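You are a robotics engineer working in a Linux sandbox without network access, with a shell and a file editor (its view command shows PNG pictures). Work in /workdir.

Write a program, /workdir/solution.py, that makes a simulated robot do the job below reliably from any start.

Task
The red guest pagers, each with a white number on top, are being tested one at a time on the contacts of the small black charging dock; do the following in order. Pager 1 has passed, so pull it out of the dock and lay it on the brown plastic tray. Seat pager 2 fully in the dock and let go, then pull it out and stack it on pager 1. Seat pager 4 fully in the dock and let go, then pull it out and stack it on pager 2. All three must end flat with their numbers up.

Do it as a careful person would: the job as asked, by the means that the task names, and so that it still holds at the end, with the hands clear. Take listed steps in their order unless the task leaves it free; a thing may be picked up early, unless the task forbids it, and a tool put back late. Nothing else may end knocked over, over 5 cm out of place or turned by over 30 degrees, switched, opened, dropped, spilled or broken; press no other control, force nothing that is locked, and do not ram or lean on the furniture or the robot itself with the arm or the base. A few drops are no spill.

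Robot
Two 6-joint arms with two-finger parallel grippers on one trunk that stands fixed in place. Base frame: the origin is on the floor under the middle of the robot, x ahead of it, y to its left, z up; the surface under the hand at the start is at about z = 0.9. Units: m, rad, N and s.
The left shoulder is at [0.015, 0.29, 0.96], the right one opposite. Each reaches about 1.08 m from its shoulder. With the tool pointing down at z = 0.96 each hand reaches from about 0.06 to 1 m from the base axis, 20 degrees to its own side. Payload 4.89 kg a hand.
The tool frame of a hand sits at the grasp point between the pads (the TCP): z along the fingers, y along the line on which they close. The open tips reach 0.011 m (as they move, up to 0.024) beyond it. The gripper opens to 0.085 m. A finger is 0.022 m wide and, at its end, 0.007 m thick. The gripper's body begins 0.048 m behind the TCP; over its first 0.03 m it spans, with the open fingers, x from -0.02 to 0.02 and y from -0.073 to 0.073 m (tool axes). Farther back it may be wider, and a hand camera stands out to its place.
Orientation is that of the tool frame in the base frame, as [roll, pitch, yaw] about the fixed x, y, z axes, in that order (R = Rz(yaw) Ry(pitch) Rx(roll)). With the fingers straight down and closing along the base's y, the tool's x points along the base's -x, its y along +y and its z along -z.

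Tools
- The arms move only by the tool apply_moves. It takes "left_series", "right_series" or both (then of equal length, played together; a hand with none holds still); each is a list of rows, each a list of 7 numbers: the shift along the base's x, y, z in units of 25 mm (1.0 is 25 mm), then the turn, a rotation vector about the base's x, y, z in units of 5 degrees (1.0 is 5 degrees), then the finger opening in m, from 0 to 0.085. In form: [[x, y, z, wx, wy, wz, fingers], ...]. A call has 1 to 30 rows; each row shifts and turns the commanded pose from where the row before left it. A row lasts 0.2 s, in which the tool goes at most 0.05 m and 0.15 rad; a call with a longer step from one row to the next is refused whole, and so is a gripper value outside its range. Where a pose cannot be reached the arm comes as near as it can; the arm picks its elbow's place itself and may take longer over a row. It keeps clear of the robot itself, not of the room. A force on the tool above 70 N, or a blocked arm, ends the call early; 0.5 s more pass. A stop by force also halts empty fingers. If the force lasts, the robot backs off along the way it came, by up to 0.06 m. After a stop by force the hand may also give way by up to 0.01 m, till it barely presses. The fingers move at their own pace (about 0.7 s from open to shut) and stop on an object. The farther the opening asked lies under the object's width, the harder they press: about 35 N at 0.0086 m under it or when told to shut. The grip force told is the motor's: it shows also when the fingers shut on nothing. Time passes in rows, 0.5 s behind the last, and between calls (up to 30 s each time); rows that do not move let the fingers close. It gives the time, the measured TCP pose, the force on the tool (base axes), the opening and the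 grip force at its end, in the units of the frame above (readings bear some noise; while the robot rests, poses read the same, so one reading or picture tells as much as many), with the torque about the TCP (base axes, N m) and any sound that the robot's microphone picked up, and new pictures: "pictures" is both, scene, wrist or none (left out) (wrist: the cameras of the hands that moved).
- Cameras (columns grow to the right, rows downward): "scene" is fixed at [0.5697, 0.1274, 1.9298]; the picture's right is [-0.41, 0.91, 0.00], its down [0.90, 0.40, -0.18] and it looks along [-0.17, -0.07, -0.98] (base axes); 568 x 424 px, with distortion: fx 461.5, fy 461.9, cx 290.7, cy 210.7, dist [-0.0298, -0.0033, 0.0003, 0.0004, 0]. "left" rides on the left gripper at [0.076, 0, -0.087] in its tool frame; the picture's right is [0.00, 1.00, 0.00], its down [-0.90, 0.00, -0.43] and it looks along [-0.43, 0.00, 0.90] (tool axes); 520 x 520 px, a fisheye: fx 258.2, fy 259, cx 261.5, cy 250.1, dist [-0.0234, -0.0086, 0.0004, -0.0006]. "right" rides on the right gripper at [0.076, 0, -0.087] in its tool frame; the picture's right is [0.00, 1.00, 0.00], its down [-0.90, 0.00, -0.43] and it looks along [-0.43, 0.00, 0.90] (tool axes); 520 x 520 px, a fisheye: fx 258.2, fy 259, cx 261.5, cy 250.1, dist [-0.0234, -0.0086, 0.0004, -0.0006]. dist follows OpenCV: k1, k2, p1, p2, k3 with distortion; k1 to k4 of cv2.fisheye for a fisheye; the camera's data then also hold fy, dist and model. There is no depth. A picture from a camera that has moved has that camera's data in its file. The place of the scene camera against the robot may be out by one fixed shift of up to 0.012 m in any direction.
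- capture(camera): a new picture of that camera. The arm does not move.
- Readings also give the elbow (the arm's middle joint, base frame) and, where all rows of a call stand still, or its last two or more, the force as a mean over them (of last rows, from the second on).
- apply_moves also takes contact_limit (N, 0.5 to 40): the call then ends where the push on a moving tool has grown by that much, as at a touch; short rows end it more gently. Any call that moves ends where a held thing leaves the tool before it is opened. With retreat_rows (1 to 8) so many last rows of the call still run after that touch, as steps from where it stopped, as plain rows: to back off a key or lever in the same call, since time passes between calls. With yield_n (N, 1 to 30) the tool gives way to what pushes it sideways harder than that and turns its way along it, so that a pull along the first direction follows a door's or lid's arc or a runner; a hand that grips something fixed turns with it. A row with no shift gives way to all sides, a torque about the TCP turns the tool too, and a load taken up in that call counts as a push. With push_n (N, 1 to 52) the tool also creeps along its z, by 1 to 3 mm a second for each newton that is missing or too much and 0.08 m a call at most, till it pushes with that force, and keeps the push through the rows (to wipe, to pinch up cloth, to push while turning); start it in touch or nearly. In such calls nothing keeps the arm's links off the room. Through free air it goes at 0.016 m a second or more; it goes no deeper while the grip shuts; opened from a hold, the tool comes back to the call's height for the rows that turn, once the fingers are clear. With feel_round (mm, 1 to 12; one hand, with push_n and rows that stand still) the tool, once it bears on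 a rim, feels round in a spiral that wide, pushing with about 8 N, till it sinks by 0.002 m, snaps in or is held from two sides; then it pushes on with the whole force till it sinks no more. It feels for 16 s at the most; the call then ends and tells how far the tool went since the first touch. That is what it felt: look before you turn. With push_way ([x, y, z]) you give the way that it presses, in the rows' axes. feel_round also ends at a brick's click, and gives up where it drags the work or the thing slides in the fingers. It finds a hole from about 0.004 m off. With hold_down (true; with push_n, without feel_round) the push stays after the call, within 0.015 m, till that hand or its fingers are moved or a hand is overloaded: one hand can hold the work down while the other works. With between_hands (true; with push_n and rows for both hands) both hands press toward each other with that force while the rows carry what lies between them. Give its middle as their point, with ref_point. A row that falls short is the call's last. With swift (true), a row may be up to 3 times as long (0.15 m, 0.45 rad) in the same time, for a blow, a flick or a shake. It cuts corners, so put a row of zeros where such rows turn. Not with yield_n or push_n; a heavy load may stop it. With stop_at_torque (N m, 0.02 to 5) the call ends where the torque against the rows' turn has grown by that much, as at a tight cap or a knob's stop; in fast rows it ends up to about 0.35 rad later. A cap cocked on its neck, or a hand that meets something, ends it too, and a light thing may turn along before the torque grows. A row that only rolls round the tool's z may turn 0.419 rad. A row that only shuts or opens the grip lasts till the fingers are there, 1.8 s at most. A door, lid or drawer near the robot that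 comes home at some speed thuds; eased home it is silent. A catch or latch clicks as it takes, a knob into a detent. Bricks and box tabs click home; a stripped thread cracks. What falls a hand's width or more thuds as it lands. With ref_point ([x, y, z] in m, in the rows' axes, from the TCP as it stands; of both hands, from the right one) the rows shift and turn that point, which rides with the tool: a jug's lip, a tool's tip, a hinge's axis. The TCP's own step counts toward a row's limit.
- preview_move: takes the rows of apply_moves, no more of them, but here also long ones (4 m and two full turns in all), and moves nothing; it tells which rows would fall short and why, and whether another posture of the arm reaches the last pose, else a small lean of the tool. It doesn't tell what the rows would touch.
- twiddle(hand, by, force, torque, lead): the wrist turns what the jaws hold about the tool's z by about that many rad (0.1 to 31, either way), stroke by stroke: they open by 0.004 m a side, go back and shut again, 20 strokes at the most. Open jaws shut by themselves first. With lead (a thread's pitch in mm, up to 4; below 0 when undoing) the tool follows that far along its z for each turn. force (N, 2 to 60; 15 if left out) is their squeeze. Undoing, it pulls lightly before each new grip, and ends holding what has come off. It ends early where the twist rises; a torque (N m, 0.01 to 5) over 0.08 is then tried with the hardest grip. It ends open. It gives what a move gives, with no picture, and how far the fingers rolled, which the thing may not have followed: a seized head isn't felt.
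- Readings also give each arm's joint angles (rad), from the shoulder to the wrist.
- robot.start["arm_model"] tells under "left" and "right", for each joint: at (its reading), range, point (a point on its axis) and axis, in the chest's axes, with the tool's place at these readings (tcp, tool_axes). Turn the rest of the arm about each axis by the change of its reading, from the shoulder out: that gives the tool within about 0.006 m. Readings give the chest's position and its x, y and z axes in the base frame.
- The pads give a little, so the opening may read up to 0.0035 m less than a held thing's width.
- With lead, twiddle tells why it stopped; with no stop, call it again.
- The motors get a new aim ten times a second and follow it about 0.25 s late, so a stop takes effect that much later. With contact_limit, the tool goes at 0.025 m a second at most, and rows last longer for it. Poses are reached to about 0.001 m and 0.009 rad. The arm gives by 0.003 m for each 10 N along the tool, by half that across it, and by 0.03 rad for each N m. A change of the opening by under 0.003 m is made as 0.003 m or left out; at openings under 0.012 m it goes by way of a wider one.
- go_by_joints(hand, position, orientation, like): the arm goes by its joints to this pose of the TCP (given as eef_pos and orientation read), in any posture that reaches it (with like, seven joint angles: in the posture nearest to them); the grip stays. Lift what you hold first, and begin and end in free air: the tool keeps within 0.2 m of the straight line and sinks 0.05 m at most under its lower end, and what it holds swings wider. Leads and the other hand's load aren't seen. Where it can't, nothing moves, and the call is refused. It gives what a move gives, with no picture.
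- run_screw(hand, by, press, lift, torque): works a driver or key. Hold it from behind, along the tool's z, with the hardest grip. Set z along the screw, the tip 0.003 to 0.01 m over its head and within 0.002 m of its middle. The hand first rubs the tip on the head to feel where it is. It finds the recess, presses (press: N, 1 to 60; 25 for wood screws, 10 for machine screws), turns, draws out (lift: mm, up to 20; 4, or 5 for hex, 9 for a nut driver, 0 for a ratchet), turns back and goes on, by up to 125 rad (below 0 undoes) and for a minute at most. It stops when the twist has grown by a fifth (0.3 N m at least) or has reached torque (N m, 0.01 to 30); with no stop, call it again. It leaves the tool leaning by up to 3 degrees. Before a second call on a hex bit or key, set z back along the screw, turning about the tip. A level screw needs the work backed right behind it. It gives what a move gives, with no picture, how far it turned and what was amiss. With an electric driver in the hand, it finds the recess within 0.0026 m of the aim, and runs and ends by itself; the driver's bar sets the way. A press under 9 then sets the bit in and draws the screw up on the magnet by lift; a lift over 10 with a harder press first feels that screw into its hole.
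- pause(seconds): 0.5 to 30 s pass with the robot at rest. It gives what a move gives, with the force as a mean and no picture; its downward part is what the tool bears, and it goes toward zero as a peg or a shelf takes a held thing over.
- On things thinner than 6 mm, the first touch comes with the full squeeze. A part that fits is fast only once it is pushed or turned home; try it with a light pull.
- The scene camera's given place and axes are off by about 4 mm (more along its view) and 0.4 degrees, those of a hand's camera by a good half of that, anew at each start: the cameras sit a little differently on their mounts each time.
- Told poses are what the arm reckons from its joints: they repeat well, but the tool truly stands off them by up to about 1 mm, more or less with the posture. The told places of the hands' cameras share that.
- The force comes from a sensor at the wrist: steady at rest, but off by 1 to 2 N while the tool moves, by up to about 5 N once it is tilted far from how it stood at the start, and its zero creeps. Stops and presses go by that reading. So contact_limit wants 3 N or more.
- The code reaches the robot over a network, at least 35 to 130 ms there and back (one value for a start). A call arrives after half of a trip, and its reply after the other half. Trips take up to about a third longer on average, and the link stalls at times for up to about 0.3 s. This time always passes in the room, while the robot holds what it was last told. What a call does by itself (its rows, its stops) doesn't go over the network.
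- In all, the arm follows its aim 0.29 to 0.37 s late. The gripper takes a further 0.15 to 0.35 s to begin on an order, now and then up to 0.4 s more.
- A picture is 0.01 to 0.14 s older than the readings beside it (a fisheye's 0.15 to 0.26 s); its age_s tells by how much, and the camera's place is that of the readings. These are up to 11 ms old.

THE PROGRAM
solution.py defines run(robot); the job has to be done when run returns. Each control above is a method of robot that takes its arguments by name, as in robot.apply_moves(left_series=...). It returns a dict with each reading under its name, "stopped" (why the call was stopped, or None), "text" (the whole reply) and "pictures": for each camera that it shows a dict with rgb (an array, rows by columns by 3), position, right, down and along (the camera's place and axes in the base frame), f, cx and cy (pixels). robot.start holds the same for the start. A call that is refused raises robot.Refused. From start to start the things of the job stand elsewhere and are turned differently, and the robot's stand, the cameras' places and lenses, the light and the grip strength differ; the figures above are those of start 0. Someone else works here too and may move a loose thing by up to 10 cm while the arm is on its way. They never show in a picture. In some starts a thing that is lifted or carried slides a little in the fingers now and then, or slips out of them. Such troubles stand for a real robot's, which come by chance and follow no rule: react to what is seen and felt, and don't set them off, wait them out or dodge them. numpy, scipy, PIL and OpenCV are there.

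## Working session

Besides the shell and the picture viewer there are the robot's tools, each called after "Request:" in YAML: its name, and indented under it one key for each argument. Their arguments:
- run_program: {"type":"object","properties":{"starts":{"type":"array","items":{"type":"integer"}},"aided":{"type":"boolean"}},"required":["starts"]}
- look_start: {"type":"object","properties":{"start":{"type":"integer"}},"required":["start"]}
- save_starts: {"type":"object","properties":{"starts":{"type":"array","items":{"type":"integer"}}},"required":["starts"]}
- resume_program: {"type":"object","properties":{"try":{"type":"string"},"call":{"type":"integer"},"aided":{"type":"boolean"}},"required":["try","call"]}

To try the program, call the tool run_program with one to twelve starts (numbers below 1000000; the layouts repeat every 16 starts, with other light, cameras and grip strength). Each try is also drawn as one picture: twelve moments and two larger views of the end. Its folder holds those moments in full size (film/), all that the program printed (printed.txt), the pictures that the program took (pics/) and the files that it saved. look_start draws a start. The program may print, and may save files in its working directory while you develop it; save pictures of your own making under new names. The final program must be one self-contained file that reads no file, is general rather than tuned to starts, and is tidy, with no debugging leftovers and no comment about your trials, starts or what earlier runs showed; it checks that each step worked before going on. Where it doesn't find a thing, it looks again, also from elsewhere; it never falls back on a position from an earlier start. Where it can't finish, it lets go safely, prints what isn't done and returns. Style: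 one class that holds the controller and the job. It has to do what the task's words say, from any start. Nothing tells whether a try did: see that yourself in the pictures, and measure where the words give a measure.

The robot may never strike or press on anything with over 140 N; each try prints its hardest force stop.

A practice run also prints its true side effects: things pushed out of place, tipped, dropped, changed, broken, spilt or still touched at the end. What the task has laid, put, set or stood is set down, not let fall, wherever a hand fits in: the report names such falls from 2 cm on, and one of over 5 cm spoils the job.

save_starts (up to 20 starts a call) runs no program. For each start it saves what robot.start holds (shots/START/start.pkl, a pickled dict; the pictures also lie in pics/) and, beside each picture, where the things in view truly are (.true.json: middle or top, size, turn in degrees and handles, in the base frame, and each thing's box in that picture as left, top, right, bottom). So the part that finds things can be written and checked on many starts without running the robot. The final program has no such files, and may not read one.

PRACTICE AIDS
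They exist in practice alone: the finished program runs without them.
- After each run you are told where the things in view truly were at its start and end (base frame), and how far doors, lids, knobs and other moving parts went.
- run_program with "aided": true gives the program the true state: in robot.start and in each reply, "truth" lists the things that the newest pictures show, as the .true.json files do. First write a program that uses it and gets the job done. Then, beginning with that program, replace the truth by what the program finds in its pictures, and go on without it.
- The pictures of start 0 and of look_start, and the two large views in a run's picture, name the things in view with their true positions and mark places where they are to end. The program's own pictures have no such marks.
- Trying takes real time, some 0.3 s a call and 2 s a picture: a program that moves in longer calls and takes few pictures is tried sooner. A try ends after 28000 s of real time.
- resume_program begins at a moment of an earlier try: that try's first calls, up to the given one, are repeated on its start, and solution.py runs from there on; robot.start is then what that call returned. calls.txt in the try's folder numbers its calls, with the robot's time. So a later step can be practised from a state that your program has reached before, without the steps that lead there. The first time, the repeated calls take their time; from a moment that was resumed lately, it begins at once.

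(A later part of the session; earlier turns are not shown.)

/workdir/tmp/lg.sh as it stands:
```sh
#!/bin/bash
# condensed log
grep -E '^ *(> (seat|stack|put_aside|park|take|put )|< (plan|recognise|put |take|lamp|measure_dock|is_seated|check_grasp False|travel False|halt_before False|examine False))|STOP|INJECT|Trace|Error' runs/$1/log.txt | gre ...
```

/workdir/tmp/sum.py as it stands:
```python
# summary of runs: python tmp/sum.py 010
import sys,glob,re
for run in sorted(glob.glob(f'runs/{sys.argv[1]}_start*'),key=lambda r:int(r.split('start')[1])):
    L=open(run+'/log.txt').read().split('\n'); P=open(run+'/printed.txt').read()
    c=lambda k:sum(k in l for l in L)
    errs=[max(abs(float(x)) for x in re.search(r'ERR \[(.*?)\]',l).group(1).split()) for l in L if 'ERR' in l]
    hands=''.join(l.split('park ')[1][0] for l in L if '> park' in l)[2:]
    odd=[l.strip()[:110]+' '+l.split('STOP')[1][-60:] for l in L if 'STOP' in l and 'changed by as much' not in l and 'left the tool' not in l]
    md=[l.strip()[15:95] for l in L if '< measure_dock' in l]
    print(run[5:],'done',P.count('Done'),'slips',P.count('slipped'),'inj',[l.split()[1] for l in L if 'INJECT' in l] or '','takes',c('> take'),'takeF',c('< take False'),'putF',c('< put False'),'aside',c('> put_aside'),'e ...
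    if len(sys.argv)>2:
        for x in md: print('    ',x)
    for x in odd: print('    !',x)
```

```bash
cd /workdir; python tmp/sum.py 013; for s in 24 31; do echo == $s; tmp/lg.sh 013_start$s 170 | awk '/> stack \[1, 2, 4\]/{f=1} f' | grep -E 'INJECT|False|> put |put_aside|> seat|STOP|> take|plan|park' | head -60; done
```

```text
013_start16 done 5 slips 3 inj ['dock', 'pager1', 'trayrim'] takes 8 takeF 0 putF 2 aside 0 exF 0 cgF 0 seatF 0 travF 3 parks r maxerr 1.3 time 245.8 calls 149 pics 48
013_start19 done 5 slips 7 inj ['trayrim', 'pager1', 'dock', 'trayrim', 'pager2'] takes 16 takeF 2 putF 3 aside 2 exF 1 cgF 0 seatF 0 travF 7 parks rl maxerr 5.6 time 435.3 calls 260 pics 85
013_start22 done 5 slips 7 inj ['trayrim', 'pager1', 'pager1', 'pager1', 'pager1'] takes 13 takeF 1 putF 4 aside 0 exF 0 cgF 0 seatF 0 travF 7 parks r maxerr 6.8 time 354.7 calls 218 pics 69
013_start24 done 4 slips 9 inj ['pager2', 'pager2', 'pager1'] takes 31 takeF 21 putF 3 aside 1 exF 1 cgF 0 seatF 0 travF 6 parks rl maxerr 19.6 time 722.7 calls 409 pics 140
    ! #281 t=438.3 left rows=23 lim=None -> [0.5376, 0.4238, 1.0184] F [0.0, 0.3, 0.1] o 0.0852 0.0 STOP stopped in  fter the stop); the commanded pose is now the measured one']
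    ! #293 t=466.6 left rows=7 lim=5 -> [0.5196, 0.3886, 0.9665] F [1.0, 1.2, -2.7] o 0.0852 0.1 STOP stopped in row thing outside); the commanded pose is now the measured one']
    ! #321 t=527.4 left rows=7 lim=5 -> [0.522, 0.3875, 0.9673] F [0.8, 1.1, 0.4] o 0.0852 0.0 STOP stopped in row 7 thing outside); the commanded pose is now the measured one']
    ! #349 t=589.1 left rows=7 lim=5 -> [0.5195, 0.3901, 0.9788] F [1.3, 0.9, 0.1] o 0.0852 0.0 STOP stopped in row  thing outside); the commanded pose is now the measured one']
    ! #377 t=651.0 left rows=7 lim=5 -> [0.5207, 0.3878, 0.9787] F [1.3, 1.1, 0.0] o 0.0852 0.1 STOP stopped in row  thing outside); the commanded pose is now the measured one']
    ! #405 t=712.1 left rows=7 lim=5 -> [0.5296, 0.3928, 0.9448] F [0.6, 0.8, 0.6] o 0.0852 0.1 STOP stopped in row  thing outside); the commanded pose is now the measured one']
013_start25 done 5 slips 11 inj ['pager1', 'pager1', 'pager2', 'pager2', 'trayrim'] takes 21 takeF 4 putF 5 aside 4 exF 0 cgF 0 seatF 0 travF 8 parks r maxerr 17.4 time 586.4 calls 331 pics 105
013_start31 done 4 slips 5 inj ['dock', 'dock', 'pager2', 'pager1', 'pager1'] takes 21 takeF 8 putF 5 aside 4 exF 2 cgF 2 seatF 0 travF 10 parks rl maxerr 15.8 time 806.9 calls 390 pics 146
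    ! #165 t=312.2 left rows=30 lim=None -> [0.5086, 0.4325, 1.0034] F [-3.2, -0.1, -0.5] o 0.0852 0.1 STOP stopped  fter the stop); the commanded pose is now the measured one']
== 24
< plan {cost=6.149 hand=left grasp=T(0.0000 0.0000 0.0215 y-90 l0)}  
> park right
< measure_dock P(0.7678 0.0095 0.9125 y-0.2 t0.0) mount [ 2.4  2.8 -2.7] lamp False level 0.9000 
< plan {cost=2.151 hand=left grasp=T(0.0000 0.0000 0.0215 y-90 l0)}  
> take 4 T(0.0000 0.0000 0.0215 y-90 l0)
#145 t=230.8 left rows=5 lim=None -> [0.7695, 0.0096, 0.9707] F [-0.2, -0.4, -0.7] o 0.0624 0.1 STOP stopped in row 5 (left hand): the held thing left the tool; the comma
< take False  
< plan {cost=2.144 hand=left grasp=T(0.0000 0.0000 0.0215 y-90 l0)}  
< plan {cost=2.163 hand=left grasp=T(0.0000 0.0000 0.0215 y-90 l0)}  
> take 4 T(0.0000 0.0000 0.0215 y-90 l0)
> put P(0.4217 0.3756 0.9640 y98.1 t0.0) 0.000
INJECT pager2 row 4 [0.456 0.382 1.001]
< travel False  
< put False  
< plan {cost=0.282 hand=left grasp=T(0.0000 0.0000 0.0130 y-90 l0)}  
< plan {cost=0.272 hand=left grasp=T(0.0000 0.0000 0.0130 y-90 l0)}  
> take 4 T(0.0000 0.0000 0.0130 y-90 l0)
#170 t=270.0 left rows=5 lim=None -> [0.4563, 0.3814, 1.0021] F [0.1, 0.0, -0.5] o 0.0624 0.2 STOP stopped in row 5 (left hand): the held thing left the tool; the command
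< take False  
< plan {cost=0.282 hand=left grasp=T(0.0000 0.0000 0.0130 y-90 l0)}  
< plan {cost=0.278 hand=left grasp=T(0.0000 0.0000 0.0130 y-90 l0)}  
> take 4 T(0.0000 0.0000 0.0130 y-90 l0)
> put P(0.4214 0.3762 0.9640 y98.1 t0.0) 0.000
INJECT pager2 row 3 [0.476 0.384 1.002]
< travel False  
< put False  
< plan {cost=0.281 hand=left grasp=T(0.0000 0.0000 0.0130 y-90 l0)}  
< examine False  
< plan {cost=inf hand=left grasp=None}  
< plan {cost=25.152 hand=left grasp=T(0.0000 0.0000 0.0164 y-90 l30)}  
> take 4 T(0.0000 0.0000 0.0164 y-90 l30)
> put_aside
> put P(0.5900 0.0300 0.9120 y90.0 t0.0)
< plan {cost=0.141 hand=left grasp=T(0.0000 0.0000 0.0130 y-90 l0)}  
< plan {cost=0.143 hand=left grasp=T(0.0000 0.0000 0.0130 y-90 l0)}  
> take 4 T(0.0000 0.0000 0.0130 y-90 l0)
#216 t=345.1 left rows=6 lim=None -> [0.5905, 0.0305, 0.9626] F [0.3, 0.0, -0.4] o 0.0621 0.0 STOP stopped in row 6 (left hand): the held thing left the tool; the command
< take False  
< plan {cost=0.143 hand=left grasp=T(0.0000 0.0000 0.0130 y-90 l0)}  
< plan {cost=0.144 hand=left grasp=T(0.0000 0.0000 0.0130 y-90 l0)}  
> take 4 T(0.0000 0.0000 0.0130 y-90 l0)
> put P(0.4216 0.3759 0.9640 y98.1 t0.0) 0.000
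INJECT pager1 row 4 [0.458 0.381 1.001]
< travel False  
< put False  
< plan {cost=0.286 hand=left grasp=T(0.0000 0.0000 0.0130 y-90 l0)}  
< plan {cost=48.102 hand=left grasp=T(-0.0160 0.0000 0.0232 y180 l10)}  
< plan {cost=53.723 hand=left grasp=T(-0.0160 0.0000 0.0232 y180 l10)}  
> take 4 T(-0.0160 0.0000 0.0232 y180 l10)
< take False  
< plan {cost=52.660 hand=left grasp=T(0.0000 0.0000 0.0232 y180 l10)}  
< plan {cost=52.660 hand=left grasp=T(0.0000 0.0000 0.0232 y180 l10)}  
< plan {cost=58.282 hand=left grasp=T(0.0000 0.0000 0.0232 y180 l10)}  
> take 4 T(0.0000 0.0000 0.0232 y180 l10)
< take False  
< plan {cost=54.102 hand=left grasp=T(-0.0160 0.0000 0.0232 y180 l10)}  
< plan {cost=54.102 hand=left grasp=T(-0.0160 0.0000 0.0232 y180 l10)}  
< plan {cost=59.723 hand=left grasp=T(-0.0160 0.0000 0.0232 y180 l10)}  
> take 4 T(-0.0160 0.0000 0.0232 y180 l10)
< take False  
== 31
< plan {cost=6.086 hand=left grasp=T(0.0000 0.0000 0.0215 y180 l0)}  
> park right
< plan {cost=2.087 hand=left grasp=T(0.0000 0.0000 0.0215 y180 l0)}  
> take 4 T(0.0000 0.0000 0.0215 y180 l0)
> put P(0.3858 0.3862 0.9640 y-175.5 t0.0) 0.000
INJECT pager2 row 4 [0.423 0.388 1.   ]
< travel False  
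< put False  
< plan {cost=0.154 hand=left grasp=T(0.0000 0.0000 0.0130 y180 l0)}  
< examine False  
< plan {cost=inf hand=left grasp=None}  
< plan {cost=28.441 hand=left grasp=P(0.0000 0.0000 -0.0164 y180.0 t30.0)}  
> take 4 P(0.0000 0.0000 -0.0164 y180.0 t30.0)
< take False  
< travel False  
< plan {cost=inf hand=left grasp=None}  
< plan {cost=29.025 hand=left grasp=P(0.0000 0.0000 -0.0164 y90.0 t30.0)}  
> take 4 P(0.0000 0.0000 -0.0164 y90.0 t30.0)
< travel False  
< take False  
#165 t=312.2 left rows=30 lim=None -> [0.5086, 0.4325, 1.0034] F [-3.2, -0.1, -0.5] o 0.0852 0.1 STOP stopped in row 29 (left hand): the force on the tool passed its limi
< travel False  
< plan {cost=inf hand=left grasp=None}  
< plan {cost=29.263 hand=left grasp=P(-0.0160 0.0000 -0.0158 y180.0 t20.0)}  
> take 4 P(-0.0160 0.0000 -0.0158 y180.0 t20.0)
> put_aside
> put P(0.5600 0.0300 0.9360 y-150.0 t90.0)
< check_grasp False pager in tool [-9.399, 0.974, 19.237] at P(0.5599 0.0289 0.9582 y-148.6 t90.4) 
< plan {cost=inf hand=left grasp=None}  
< plan {cost=22.856 hand=left grasp=T(0.0000 0.0000 0.0163 y180 l40)}  
> take 4 T(0.0000 0.0000 0.0163 y180 l40)
> put_aside
> put P(0.5600 0.0300 0.9120 y180.0 t0.0)
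< plan {cost=0.078 hand=left grasp=T(0.0000 0.0000 0.0130 y180 l0)}  
< plan {cost=0.087 hand=left grasp=T(0.0000 0.0000 0.0130 y180 l0)}  
> take 4 T(0.0000 0.0000 0.0130 y180 l0)
> put P(0.3849 0.3860 0.9640 y-175.8 t0.0) 0.000
INJECT pager1 row 3 [0.44  0.391 1.002]
< travel False  
< put False  
< plan {cost=0.150 hand=left grasp=T(0.0000 0.0000 0.0130 y180 l0)}  
< examine False  
< plan {cost=inf hand=left grasp=None}  
< plan {cost=28.278 hand=left grasp=P(0.0000 0.0000 -0.0164 y-90.0 t30.0)}  
> take 4 P(0.0000 0.0000 -0.0164 y-90.0 t30.0)
> put_aside
> put P(0.5600 0.0300 0.9360 y90.0 t90.0)
< check_grasp False pager in tool [8.988, 0.028, 13.936] at P(0.5594 0.0295 0.9576 y89.9 t89.9) 
< plan {cost=inf hand=left grasp=None}  
< plan {cost=22.359 hand=left grasp=T(0.0000 0.0000 0.0163 y-90 l40)}  
> take 4 T(0.0000 0.0000 0.0163 y-90 l40)
> put_aside
> put P(0.5600 0.0300 0.9120 y90.0 t0.0)
< plan {cost=0.073 hand=left grasp=T(0.0000 0.0000 0.0130 y-90 l0)}  
< plan {cost=0.074 hand=left grasp=T(0.0000 0.0000 0.0130 y-90 l0)}  
> take 4 T(0.0000 0.0000 0.0130 y-90 l0)
> put P(0.3848 0.3861 0.9640 y94.2 t0.0) 0.000
INJECT pager1 row 4 [0.42  0.388 1.   ]
< travel False  
< put False  
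```

View /workdir/runs/013_start24/film.png

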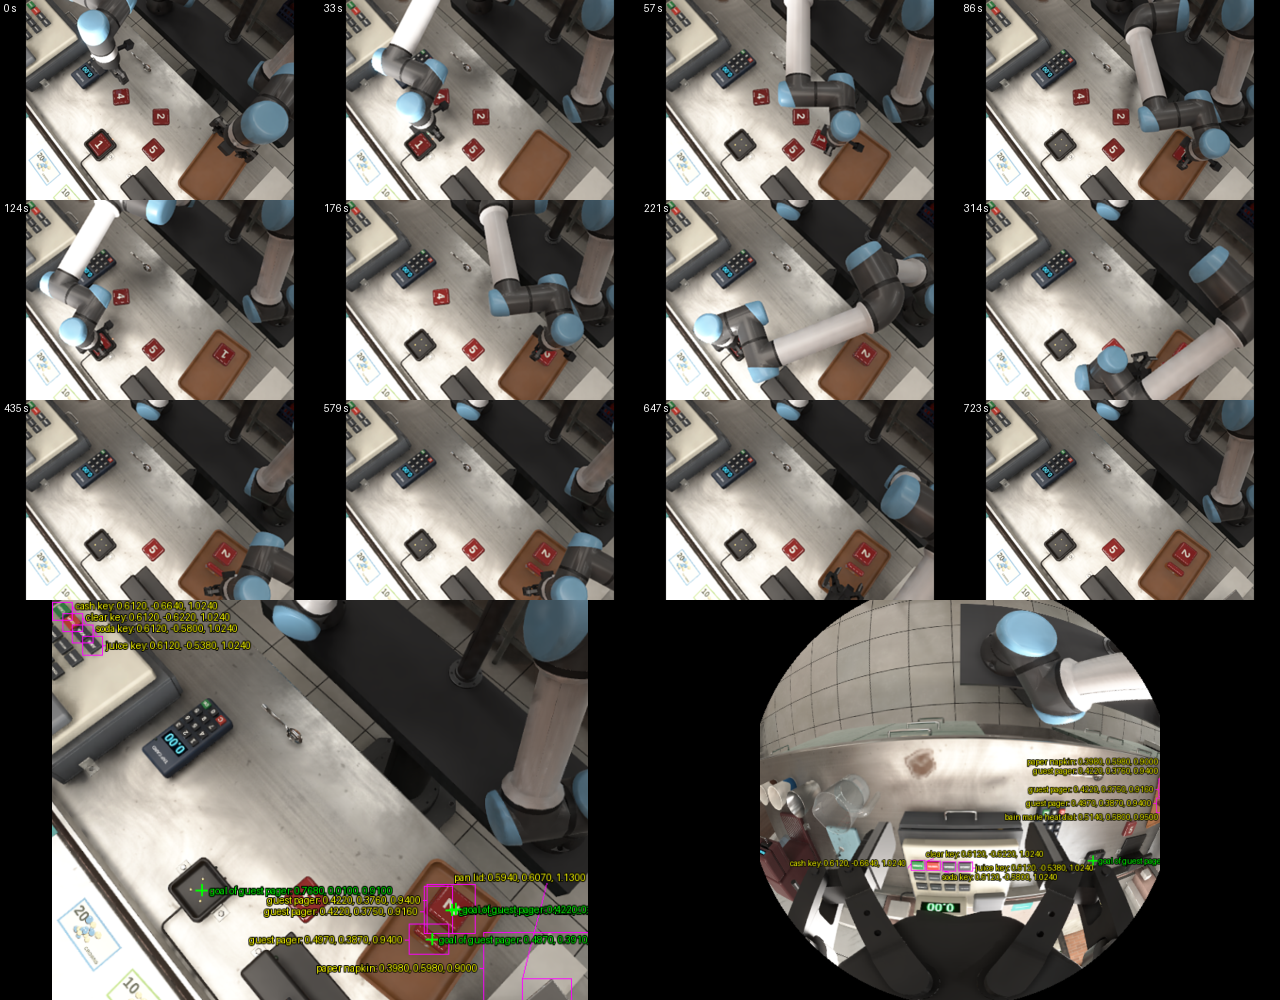

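```bash
cd /workdir && sed -E 's/^ +//' runs/013_start24/log.txt | awk '/INJECT pager1 row 4/{f=1} /^#296 /{f=0} f' | grep -v -E '^(< travel True|> f|< fetch|< exam)' | sed -E 's/capture left \[.*0.94\], [-0-9.]+, 0\),/cap/' | cut -c1-165 | grep -v 'lim=None.*0.085[12] 0.[012] *$' | head -90
```

```text
INJECT pager1 row 4 [0.458 0.381 1.001]
< travel False  (0.0s)
#232 t=370.5 left rows=4 lim=None -> [0.4574, 0.3811, 1.0614] F [-0.1, 0.3, -0.9] o 0.0624 0.1  
< put False  (0.1s)
< lay_on_stack False  (0.3s)
< plan {cost=0.286 hand=left grasp=T(0.0000 0.0000 0.0130 y-90 l0)}  (0.1s)
> examine P(0.4568 0.3808 0.9640 y98.3 t0.0) 4
> travel T(0.5013 0.3873 1.0540 y8 l0)
#235 cap ([0.497, 0.387, 0.94], 100.0, 90), ([0.62, 0.17, 0.912], 90.0, 0)]
< recognise None  (0.4s)
> travel T(0.3924 0.3714 1.0540 y8 l0)
#237 cap ([0.497, 0.387, 0.94], 100.0, 90), ([0.62, 0.17, 0.912], 90.0, 0)]
< recognise {pose=P(0.4968 0.3863 0.9403 y99.9 t89.8) number=None score=0.981} ERR [-0.2 -0.7  0.3] yaw -0.1 (0.8s)
< recognise {pose=P(0.4342 0.3812 0.9219 y-176.2 t16.6) number=4 score=1.520} ERR [12.2  6.2  5.9] yaw -4.2 (0.3s)
< plan {cost=48.102 hand=left grasp=T(-0.0160 0.0000 0.0232 y180 l10)}  (0.1s)
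< plan {cost=53.723 hand=left grasp=T(-0.0160 0.0000 0.0232 y180 l10)}  (0.2s)
> take 4 T(-0.0160 0.0000 0.0232 y180 l10)
> travel T(0.4429 0.3926 0.9789 y3 l11)
#239 cap ([0.497, 0.387, 0.94], 100.0, 90), ([0.62, 0.17, 0.912], 90.0, 0)]
< recognise None  (0.3s)
< take False  (0.4s)
< plan {cost=52.660 hand=left grasp=T(0.0000 0.0000 0.0232 y180 l10)}  (0.1s)
> examine P(0.4342 0.3812 0.9219 y-176.2 t16.6) 4
> travel T(0.4791 0.3842 1.0119 y4 l0)
#241 cap ([0.497, 0.387, 0.94], 100.0, 90), ([0.62, 0.17, 0.912], 90.0, 0)]
< recognise None  (0.3s)
< plan {cost=52.660 hand=left grasp=T(0.0000 0.0000 0.0232 y180 l10)}  (0.1s)
< plan {cost=58.282 hand=left grasp=T(0.0000 0.0000 0.0232 y180 l10)}  (0.2s)
> take 4 T(0.0000 0.0000 0.0232 y180 l10)
> travel T(0.4273 0.3912 0.9755 y3 l11)
#243 t=385.8 left rows=1 lim=6 -> [0.4269, 0.3919, 0.9752] F [0.5, 0.6, 0.6] o 0.0852 0.0  
#244 cap ([0.497, 0.387, 0.94], 100.0, 90), ([0.62, 0.17, 0.912], 90.0, 0)]
< recognise {pose=P(0.4332 0.3646 0.9265 y10.4 t11.7) number=4 score=1.077} ERR [ 11.2 -10.4  10.5] yaw 2.4 (0.3s)
#245 t=388.2 left rows=7 lim=5 -> [0.4291, 0.3871, 0.9541] F [0.5, 1.3, 1.6] o 0.0852 0.8 STOP stopped in row 7 (left hand): the force on the tool changed by as much
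#246 t=389.4 left rows=2 lim=None -> [0.4282, 0.3878, 0.9545] F [0.5, 0.5, 0.9] o 0.0852 0.3  
< take False  (0.4s)
< plan {cost=54.102 hand=left grasp=T(-0.0160 0.0000 0.0232 y180 l10)}  (0.1s)
> examine P(0.4342 0.3812 0.9219 y-176.2 t16.6) 4
> travel T(0.4791 0.3842 1.0119 y4 l0)
#249 cap ([0.497, 0.387, 0.94], 100.0, 90), ([0.62, 0.17, 0.912], 90.0, 0)]
< recognise None  (0.3s)
< plan {cost=54.102 hand=left grasp=T(-0.0160 0.0000 0.0232 y180 l10)}  (0.1s)
< plan {cost=59.723 hand=left grasp=T(-0.0160 0.0000 0.0232 y180 l10)}  (0.3s)
> take 4 T(-0.0160 0.0000 0.0232 y180 l10)
> travel T(0.4429 0.3926 0.9789 y3 l11)
#251 cap ([0.497, 0.387, 0.94], 100.0, 90), ([0.62, 0.17, 0.912], 90.0, 0)]
< recognise None  (0.3s)
< take False  (0.4s)
< plan {cost=58.660 hand=left grasp=T(0.0000 0.0000 0.0232 y180 l10)}  (0.1s)
> examine P(0.4342 0.3812 0.9219 y-176.2 t16.6) 4
> travel T(0.4791 0.3842 1.0119 y4 l0)
#253 cap ([0.497, 0.387, 0.94], 100.0, 90), ([0.62, 0.17, 0.912], 90.0, 0)]
< recognise None  (0.3s)
< plan {cost=58.660 hand=left grasp=T(0.0000 0.0000 0.0232 y180 l10)}  (0.1s)
< plan {cost=64.282 hand=left grasp=T(0.0000 0.0000 0.0232 y180 l10)}  (0.3s)
> take 4 T(0.0000 0.0000 0.0232 y180 l10)
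> travel T(0.4273 0.3912 0.9755 y3 l11)
#255 t=401.3 left rows=1 lim=6 -> [0.4266, 0.3918, 0.9758] F [0.1, 0.5, 0.6] o 0.0852 0.1  
#256 cap ([0.497, 0.387, 0.94], 100.0, 90), ([0.62, 0.17, 0.912], 90.0, 0)]
< recognise None  (0.3s)
< take False  (0.4s)
< plan {cost=60.102 hand=left grasp=T(-0.0160 0.0000 0.0232 y180 l10)}  (0.1s)
> examine P(0.4342 0.3812 0.9219 y-176.2 t16.6) 4
> travel T(0.4791 0.3842 1.0119 y4 l0)
#258 cap ([0.497, 0.387, 0.94], 100.0, 90), ([0.62, 0.17, 0.912], 90.0, 0)]
< recognise None  (0.3s)
< plan {cost=60.102 hand=left grasp=T(-0.0160 0.0000 0.0232 y180 l10)}  (0.1s)
< plan {cost=65.723 hand=left grasp=T(-0.0160 0.0000 0.0232 y180 l10)}  (0.3s)
> take 4 T(-0.0160 0.0000 0.0232 y180 l10)
> travel T(0.4429 0.3926 0.9789 y3 l11)
#260 cap ([0.497, 0.387, 0.94], 100.0, 90), ([0.62, 0.17, 0.912], 90.0, 0)]
< recognise None  (0.3s)
< take False  (0.4s)
< plan {cost=64.660 hand=left grasp=T(0.0000 0.0000 0.0232 y180 l10)}  (0.1s)
> examine P(0.4342 0.3812 0.9219 y-176.2 t16.6) 4
> travel T(0.4791 0.3842 1.0119 y4 l0)
#262 cap ([0.497, 0.387, 0.94], 100.0, 90), ([0.62, 0.17, 0.912], 90.0, 0)]
< recognise None  (0.2s)
< plan {cost=64.660 hand=left grasp=T(0.0000 0.0000 0.0232 y180 l10)}  (0.1s)
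< plan {cost=69.423 hand=right grasp=T(-0.0160 0.0000 0.0158 y180 l20)}  (0.3s)
> take 4 T(0.0000 0.0000 0.0232 y180 l10)
> travel T(0.4273 0.3912 0.9755 y3 l11)
#264 t=412.4 left rows=1 lim=6 -> [0.4265, 0.3916, 0.9759] F [0.4, 0.1, 0.4] o 0.0852 0.0  
#265 cap ([0.497, 0.387, 0.94], 100.0, 90), ([0.62, 0.17, 0.912], 90.0, 0)]
< recognise None  (0.2s)
< take False  (0.3s)
< plan {cost=65.219 hand=left grasp=T(0.0160 -0.0000 0.0232 y180 l10)}  (0.1s)
> examine P(0.4342 0.3812 0.9219 y-176.2 t16.6) 4
> travel T(0.4791 0.3842 1.0119 y4 l0)
#267 cap ([0.497, 0.387, 0.94], 100.0, 90), ([0.62, 0.17, 0.912], 90.0, 0)]
```

```bash
cd /workdir && sed -E 's/^ +//' runs/013_start31/log.txt | awk '/INJECT pager1 row 4/{f=1} f' | grep -v -E '^(< travel True|> f|< fetch)' | sed -E 's/capture left \[.*0.94\], [-0-9.]+, 0\),/cap/' | cut -c1-165 | grep -v 'lim=None.*0.085[12] 0.[012] *$' | head -70; grep -B4 '#165 ' runs/013_start31/log.txt | cut -c1-300
```

```text
INJECT pager1 row 4 [0.42  0.388 1.   ]
#261 t=491.5 left rows=7 lim=None -> [0.4202, 0.3885, 0.9997] F [0.5, -0.2, -0.7] o 0.0852 0.1  ['stops so far: 1, the hardest at 70 N']
#262 t=492.7 left rows=2 lim=None -> [0.4201, 0.3885, 1.0302] F [0.0, -0.2, -0.4] o 0.0852 0.0  ['stops so far: 1, the hardest at 70 N']
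< travel False  (0.0s)
#263 t=494.5 left rows=5 lim=None -> [0.4203, 0.3885, 1.0601] F [0.3, -0.2, -0.9] o 0.0624 0.1  ['stops so far: 1, the hardest at 70 N']
#264 t=496.2 left rows=2 lim=None -> [0.4203, 0.3886, 1.0601] F [0.2, 0.2, -1.0] o 0.0852 0.1  ['stops so far: 1, the hardest at 70 N']
< put False  (0.1s)
< lay_on_stack False  (0.3s)
< plan {cost=0.147 hand=left grasp=T(0.0000 0.0000 0.0130 y-90 l0)}  (0.1s)
> examine P(0.4202 0.3889 0.9640 y94.2 t0.0) 4
> travel T(0.4651 0.3922 1.0540 y4 l0)
#265 t=497.9 left rows=4 lim=None -> [0.4646, 0.3921, 1.0534] F [-0.2, 0.5, -0.6] o 0.0852 0.0  ['stops so far: 1, the hardest at 70 N']
#266 cap ([0.474, 0.386, 0.94], 94.0, 90), ([0.62, 0.17, 0.912], 90.0, 0)]
< recognise {pose=P(0.4836 0.3832 0.9421 y83.1 t68.2) number=None score=0.667} ERR [ 9.6 -2.8  2.1] yaw -10.9 (0.4s)
> travel T(0.5237 0.3321 1.0321 y128 l0)
#267 t=503.6 left rows=21 lim=None -> [0.5239, 0.3318, 1.0305] F [0.0, 0.1, -0.5] o 0.0852 0.0  ['stops so far: 1, the hardest at 70 N']
#268 cap ([0.474, 0.386, 0.94], 94.0, 90), ([0.62, 0.17, 0.912], 90.0, 0)]
< recognise {pose=P(0.4739 0.3863 0.9404 y94.6 t89.8) number=None score=0.724} ERR [-0.1  0.3  0.4] yaw 0.6 (0.7s)
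< recognise None  (0.3s)
> travel T(0.4091 0.3810 1.0304 y5 l0)
#269 t=509.6 left rows=20 lim=None -> [0.4091, 0.3807, 1.0289] F [0.3, -0.4, -0.2] o 0.0852 0.0  ['stops so far: 1, the hardest at 70 N']
#270 cap ([0.474, 0.386, 0.94], 94.0, 90), ([0.62, 0.17, 0.912], 90.0, 0)]
< recognise {pose=P(0.4738 0.3864 0.9404 y94.2 t89.9) number=None score=0.753} ERR [-0.2  0.4  0.4] yaw 0.2 (1.4s)
< recognise {pose=P(0.4762 0.3867 0.9375 y94.0 t91.8) number=None score=0.933} ERR [ 2.2  0.7 -2.5] yaw 0.0 (0.0s)
> travel T(0.4314 0.3372 1.0304 y49 l0)
#271 t=513.9 left rows=9 lim=None -> [0.431, 0.3358, 1.0291] F [0.0, -0.1, -0.5] o 0.0852 0.1  ['stops so far: 1, the hardest at 70 N']
#272 cap ([0.474, 0.386, 0.94], 94.0, 90), ([0.62, 0.17, 0.912], 90.0, 0)]
< recognise {pose=P(0.4738 0.3866 0.9403 y93.5 t89.6) number=None score=0.790} ERR [-0.2  0.6  0.3] yaw -0.5 (1.4s)
< recognise {pose=P(0.4730 0.3861 0.9418 y93.5 t88.7) number=None score=0.917} ERR [-1.   0.1  1.8] yaw -0.5 (0.4s)
> travel T(0.4251 0.4297 1.0303 y-42 l0)
#273 t=520.0 left rows=16 lim=None -> [0.4257, 0.4282, 1.0289] F [0.3, -0.4, -0.5] o 0.0852 0.1  ['stops so far: 1, the hardest at 70 N']
#274 cap ([0.474, 0.386, 0.94], 94.0, 90), ([0.62, 0.17, 0.912], 90.0, 0)]
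< recognise {pose=P(0.4735 0.3865 0.9408 y93.9 t89.6) number=None score=0.886} ERR [-0.5  0.5  0.8] yaw -0.1 (1.5s)
< recognise {pose=P(0.4750 0.3851 0.9386 y95.6 t90.7) number=None score=0.950} ERR [ 1.  -0.9 -1.4] yaw 1.6 (0.0s)
< examine True  (6.9s)
< plan {cost=0.866 hand=left grasp=T(0.0000 0.0000 0.0130 y90 l0)}  (0.1s)
> examine P(0.3853 0.3868 0.9397 y-86.4 t7.0) 2
> travel T(0.4302 0.3896 1.0297 y4 l0)
#275 t=524.5 left rows=9 lim=None -> [0.4304, 0.3885, 1.0285] F [-0.2, -0.1, -0.5] o 0.0852 0.0  ['stops so far: 1, the hardest at 70 N']
#276 cap ([0.474, 0.386, 0.94], 94.0, 90), ([0.62, 0.17, 0.912], 90.0, 0)]
< recognise {pose=P(0.3855 0.3861 0.9400 y94.0 t0.0) number=2 score=1.958} ERR [-0.5  0.1  0. ] yaw -0.0 (0.0s)
< examine True  (0.2s)
> examine P(0.4735 0.3865 0.9408 y93.9 t89.6) 4
> travel T(0.4087 0.3821 1.0308 y4 l0)
#277 t=526.3 left rows=4 lim=None -> [0.4088, 0.3812, 1.0296] F [0.6, -0.2, -0.3] o 0.0852 0.1  ['stops so far: 1, the hardest at 70 N']
#278 cap ([0.474, 0.386, 0.94], 94.0, 90), ([0.62, 0.17, 0.912], 90.0, 0)]
< recognise {pose=P(0.4768 0.3866 0.9372 y93.5 t91.5) number=None score=0.983} ERR [ 2.8  0.6 -2.8] yaw -0.5 (0.0s)
> travel T(0.4337 0.3379 1.0272 y48 l0)
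#279 t=529.4 left rows=9 lim=None -> [0.4337, 0.337, 1.0262] F [-0.1, 0.3, -0.9] o 0.0852 0.2  ['stops so far: 1, the hardest at 70 N']
#280 cap ([0.474, 0.386, 0.94], 94.0, 90), ([0.62, 0.17, 0.912], 90.0, 0)]
< recognise {pose=P(0.4740 0.3868 0.9406 y93.8 t89.6) number=None score=0.912} ERR [-0.   0.8  0.6] yaw -0.2 (0.9s)
< recognise {pose=P(0.4733 0.3863 0.9416 y94.1 t88.8) number=None score=0.958} ERR [-0.7  0.3  1.6] yaw 0.1 (0.0s)
> travel T(0.4250 0.4296 1.0306 y-41 l0)
#281 t=534.7 left rows=17 lim=None -> [0.4255, 0.4278, 1.029] F [0.4, -0.3, 0.0] o 0.0852 0.1  ['stops so far: 1, the hardest at 70 N']
#282 cap ([0.474, 0.386, 0.94], 94.0, 90), ([0.62, 0.17, 0.912], 90.0, 0)]
< recognise {pose=P(0.4735 0.3865 0.9412 y94.5 t89.4) number=None score=0.892} ERR [-0.5  0.5  1.2] yaw 0.5 (1.6s)
< recognise {pose=P(0.4751 0.3851 0.9388 y95.9 t90.5) number=None score=0.942} ERR [ 1.1 -0.9 -1.2] yaw 1.9 (0.0s)
> travel T(0.5157 0.4359 1.0312 y-130 l0)
#283 t=540.5 left rows=16 lim=None -> [0.5168, 0.4349, 1.0283] F [-0.1, -0.1, -0.4] o 0.0852 0.0  ['stops so far: 1, the hardest at 70 N']
#284 cap ([0.474, 0.386, 0.94], 94.0, 90), ([0.62, 0.17, 0.912], 90.0, 0)]
< recognise {pose=P(0.4737 0.3863 0.9407 y94.5 t89.6) number=4 score=1.601} ERR [-0.3  0.3  0.7] yaw 0.5 (0.1s)
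< examine True  (3.1s)
< plan {cost=4.136 hand=left grasp=T(0.0000 0.0000 0.0215 y90 l0)}  (0.1s)
> examine P(0.3845 0.3846 0.9241 y-83.5 t18.6) 2
> travel T(0.4292 0.3896 1.0141 y6 l0)
#285 t=546.1 left rows=22 lim=None -> [0.4307, 0.3878, 1.0108] F [0.1, -0.4, -0.5] o 0.0852 0.1  ['stops so far: 1, the hardest at 70 N']
< travel False  (0.0s)
#286 cap ([0.474, 0.386, 0.94], 94.0, 90), ([0.62, 0.17, 0.912], 90.0, 0)]
< recognise {pose=P(0.3853 0.3859 0.9400 y94.1 t0.0) number=2 score=1.958} ERR [-0.7 -0.1  0. ] yaw 0.1 (0.0s)
< examine True  (0.2s)
        #164 capture left [([0.385, 0.386, 0.916], 4.0, 0), ([0.386, 0.386, 0.94], 94.0, 0), ([0.502, 0.409, 0.916], -13.0, 180), ([0.62, 0.17, 0.912], 90.0, 0)]
        < recognise {pose=T(0.5013 0.4090 0.9160 y168 l0) number=None score=0.897} ERR [-0.7 -0.   0. ] yaw 27.0 (1.2s)
        < recognise {pose=T(0.5009 0.4093 0.9160 y168 l0) number=None score=0.958} ERR [-1.1  0.3  0. ] yaw 13.0 (0.0s)
        > travel T(0.5219 0.4433 1.0060 y-121 l0)
          #165 t=312.2 left rows=30 lim=None -> [0.5086, 0.4325, 1.0034] F [-3.2, -0.1, -0.5] o 0.0852 0.1 STOP stopped in row 29 (left hand): the force on the tool passed its limit at 70 N (the readings are from after the stop); the commanded pose is now the measured one ['stops so far: 1, the hard
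```

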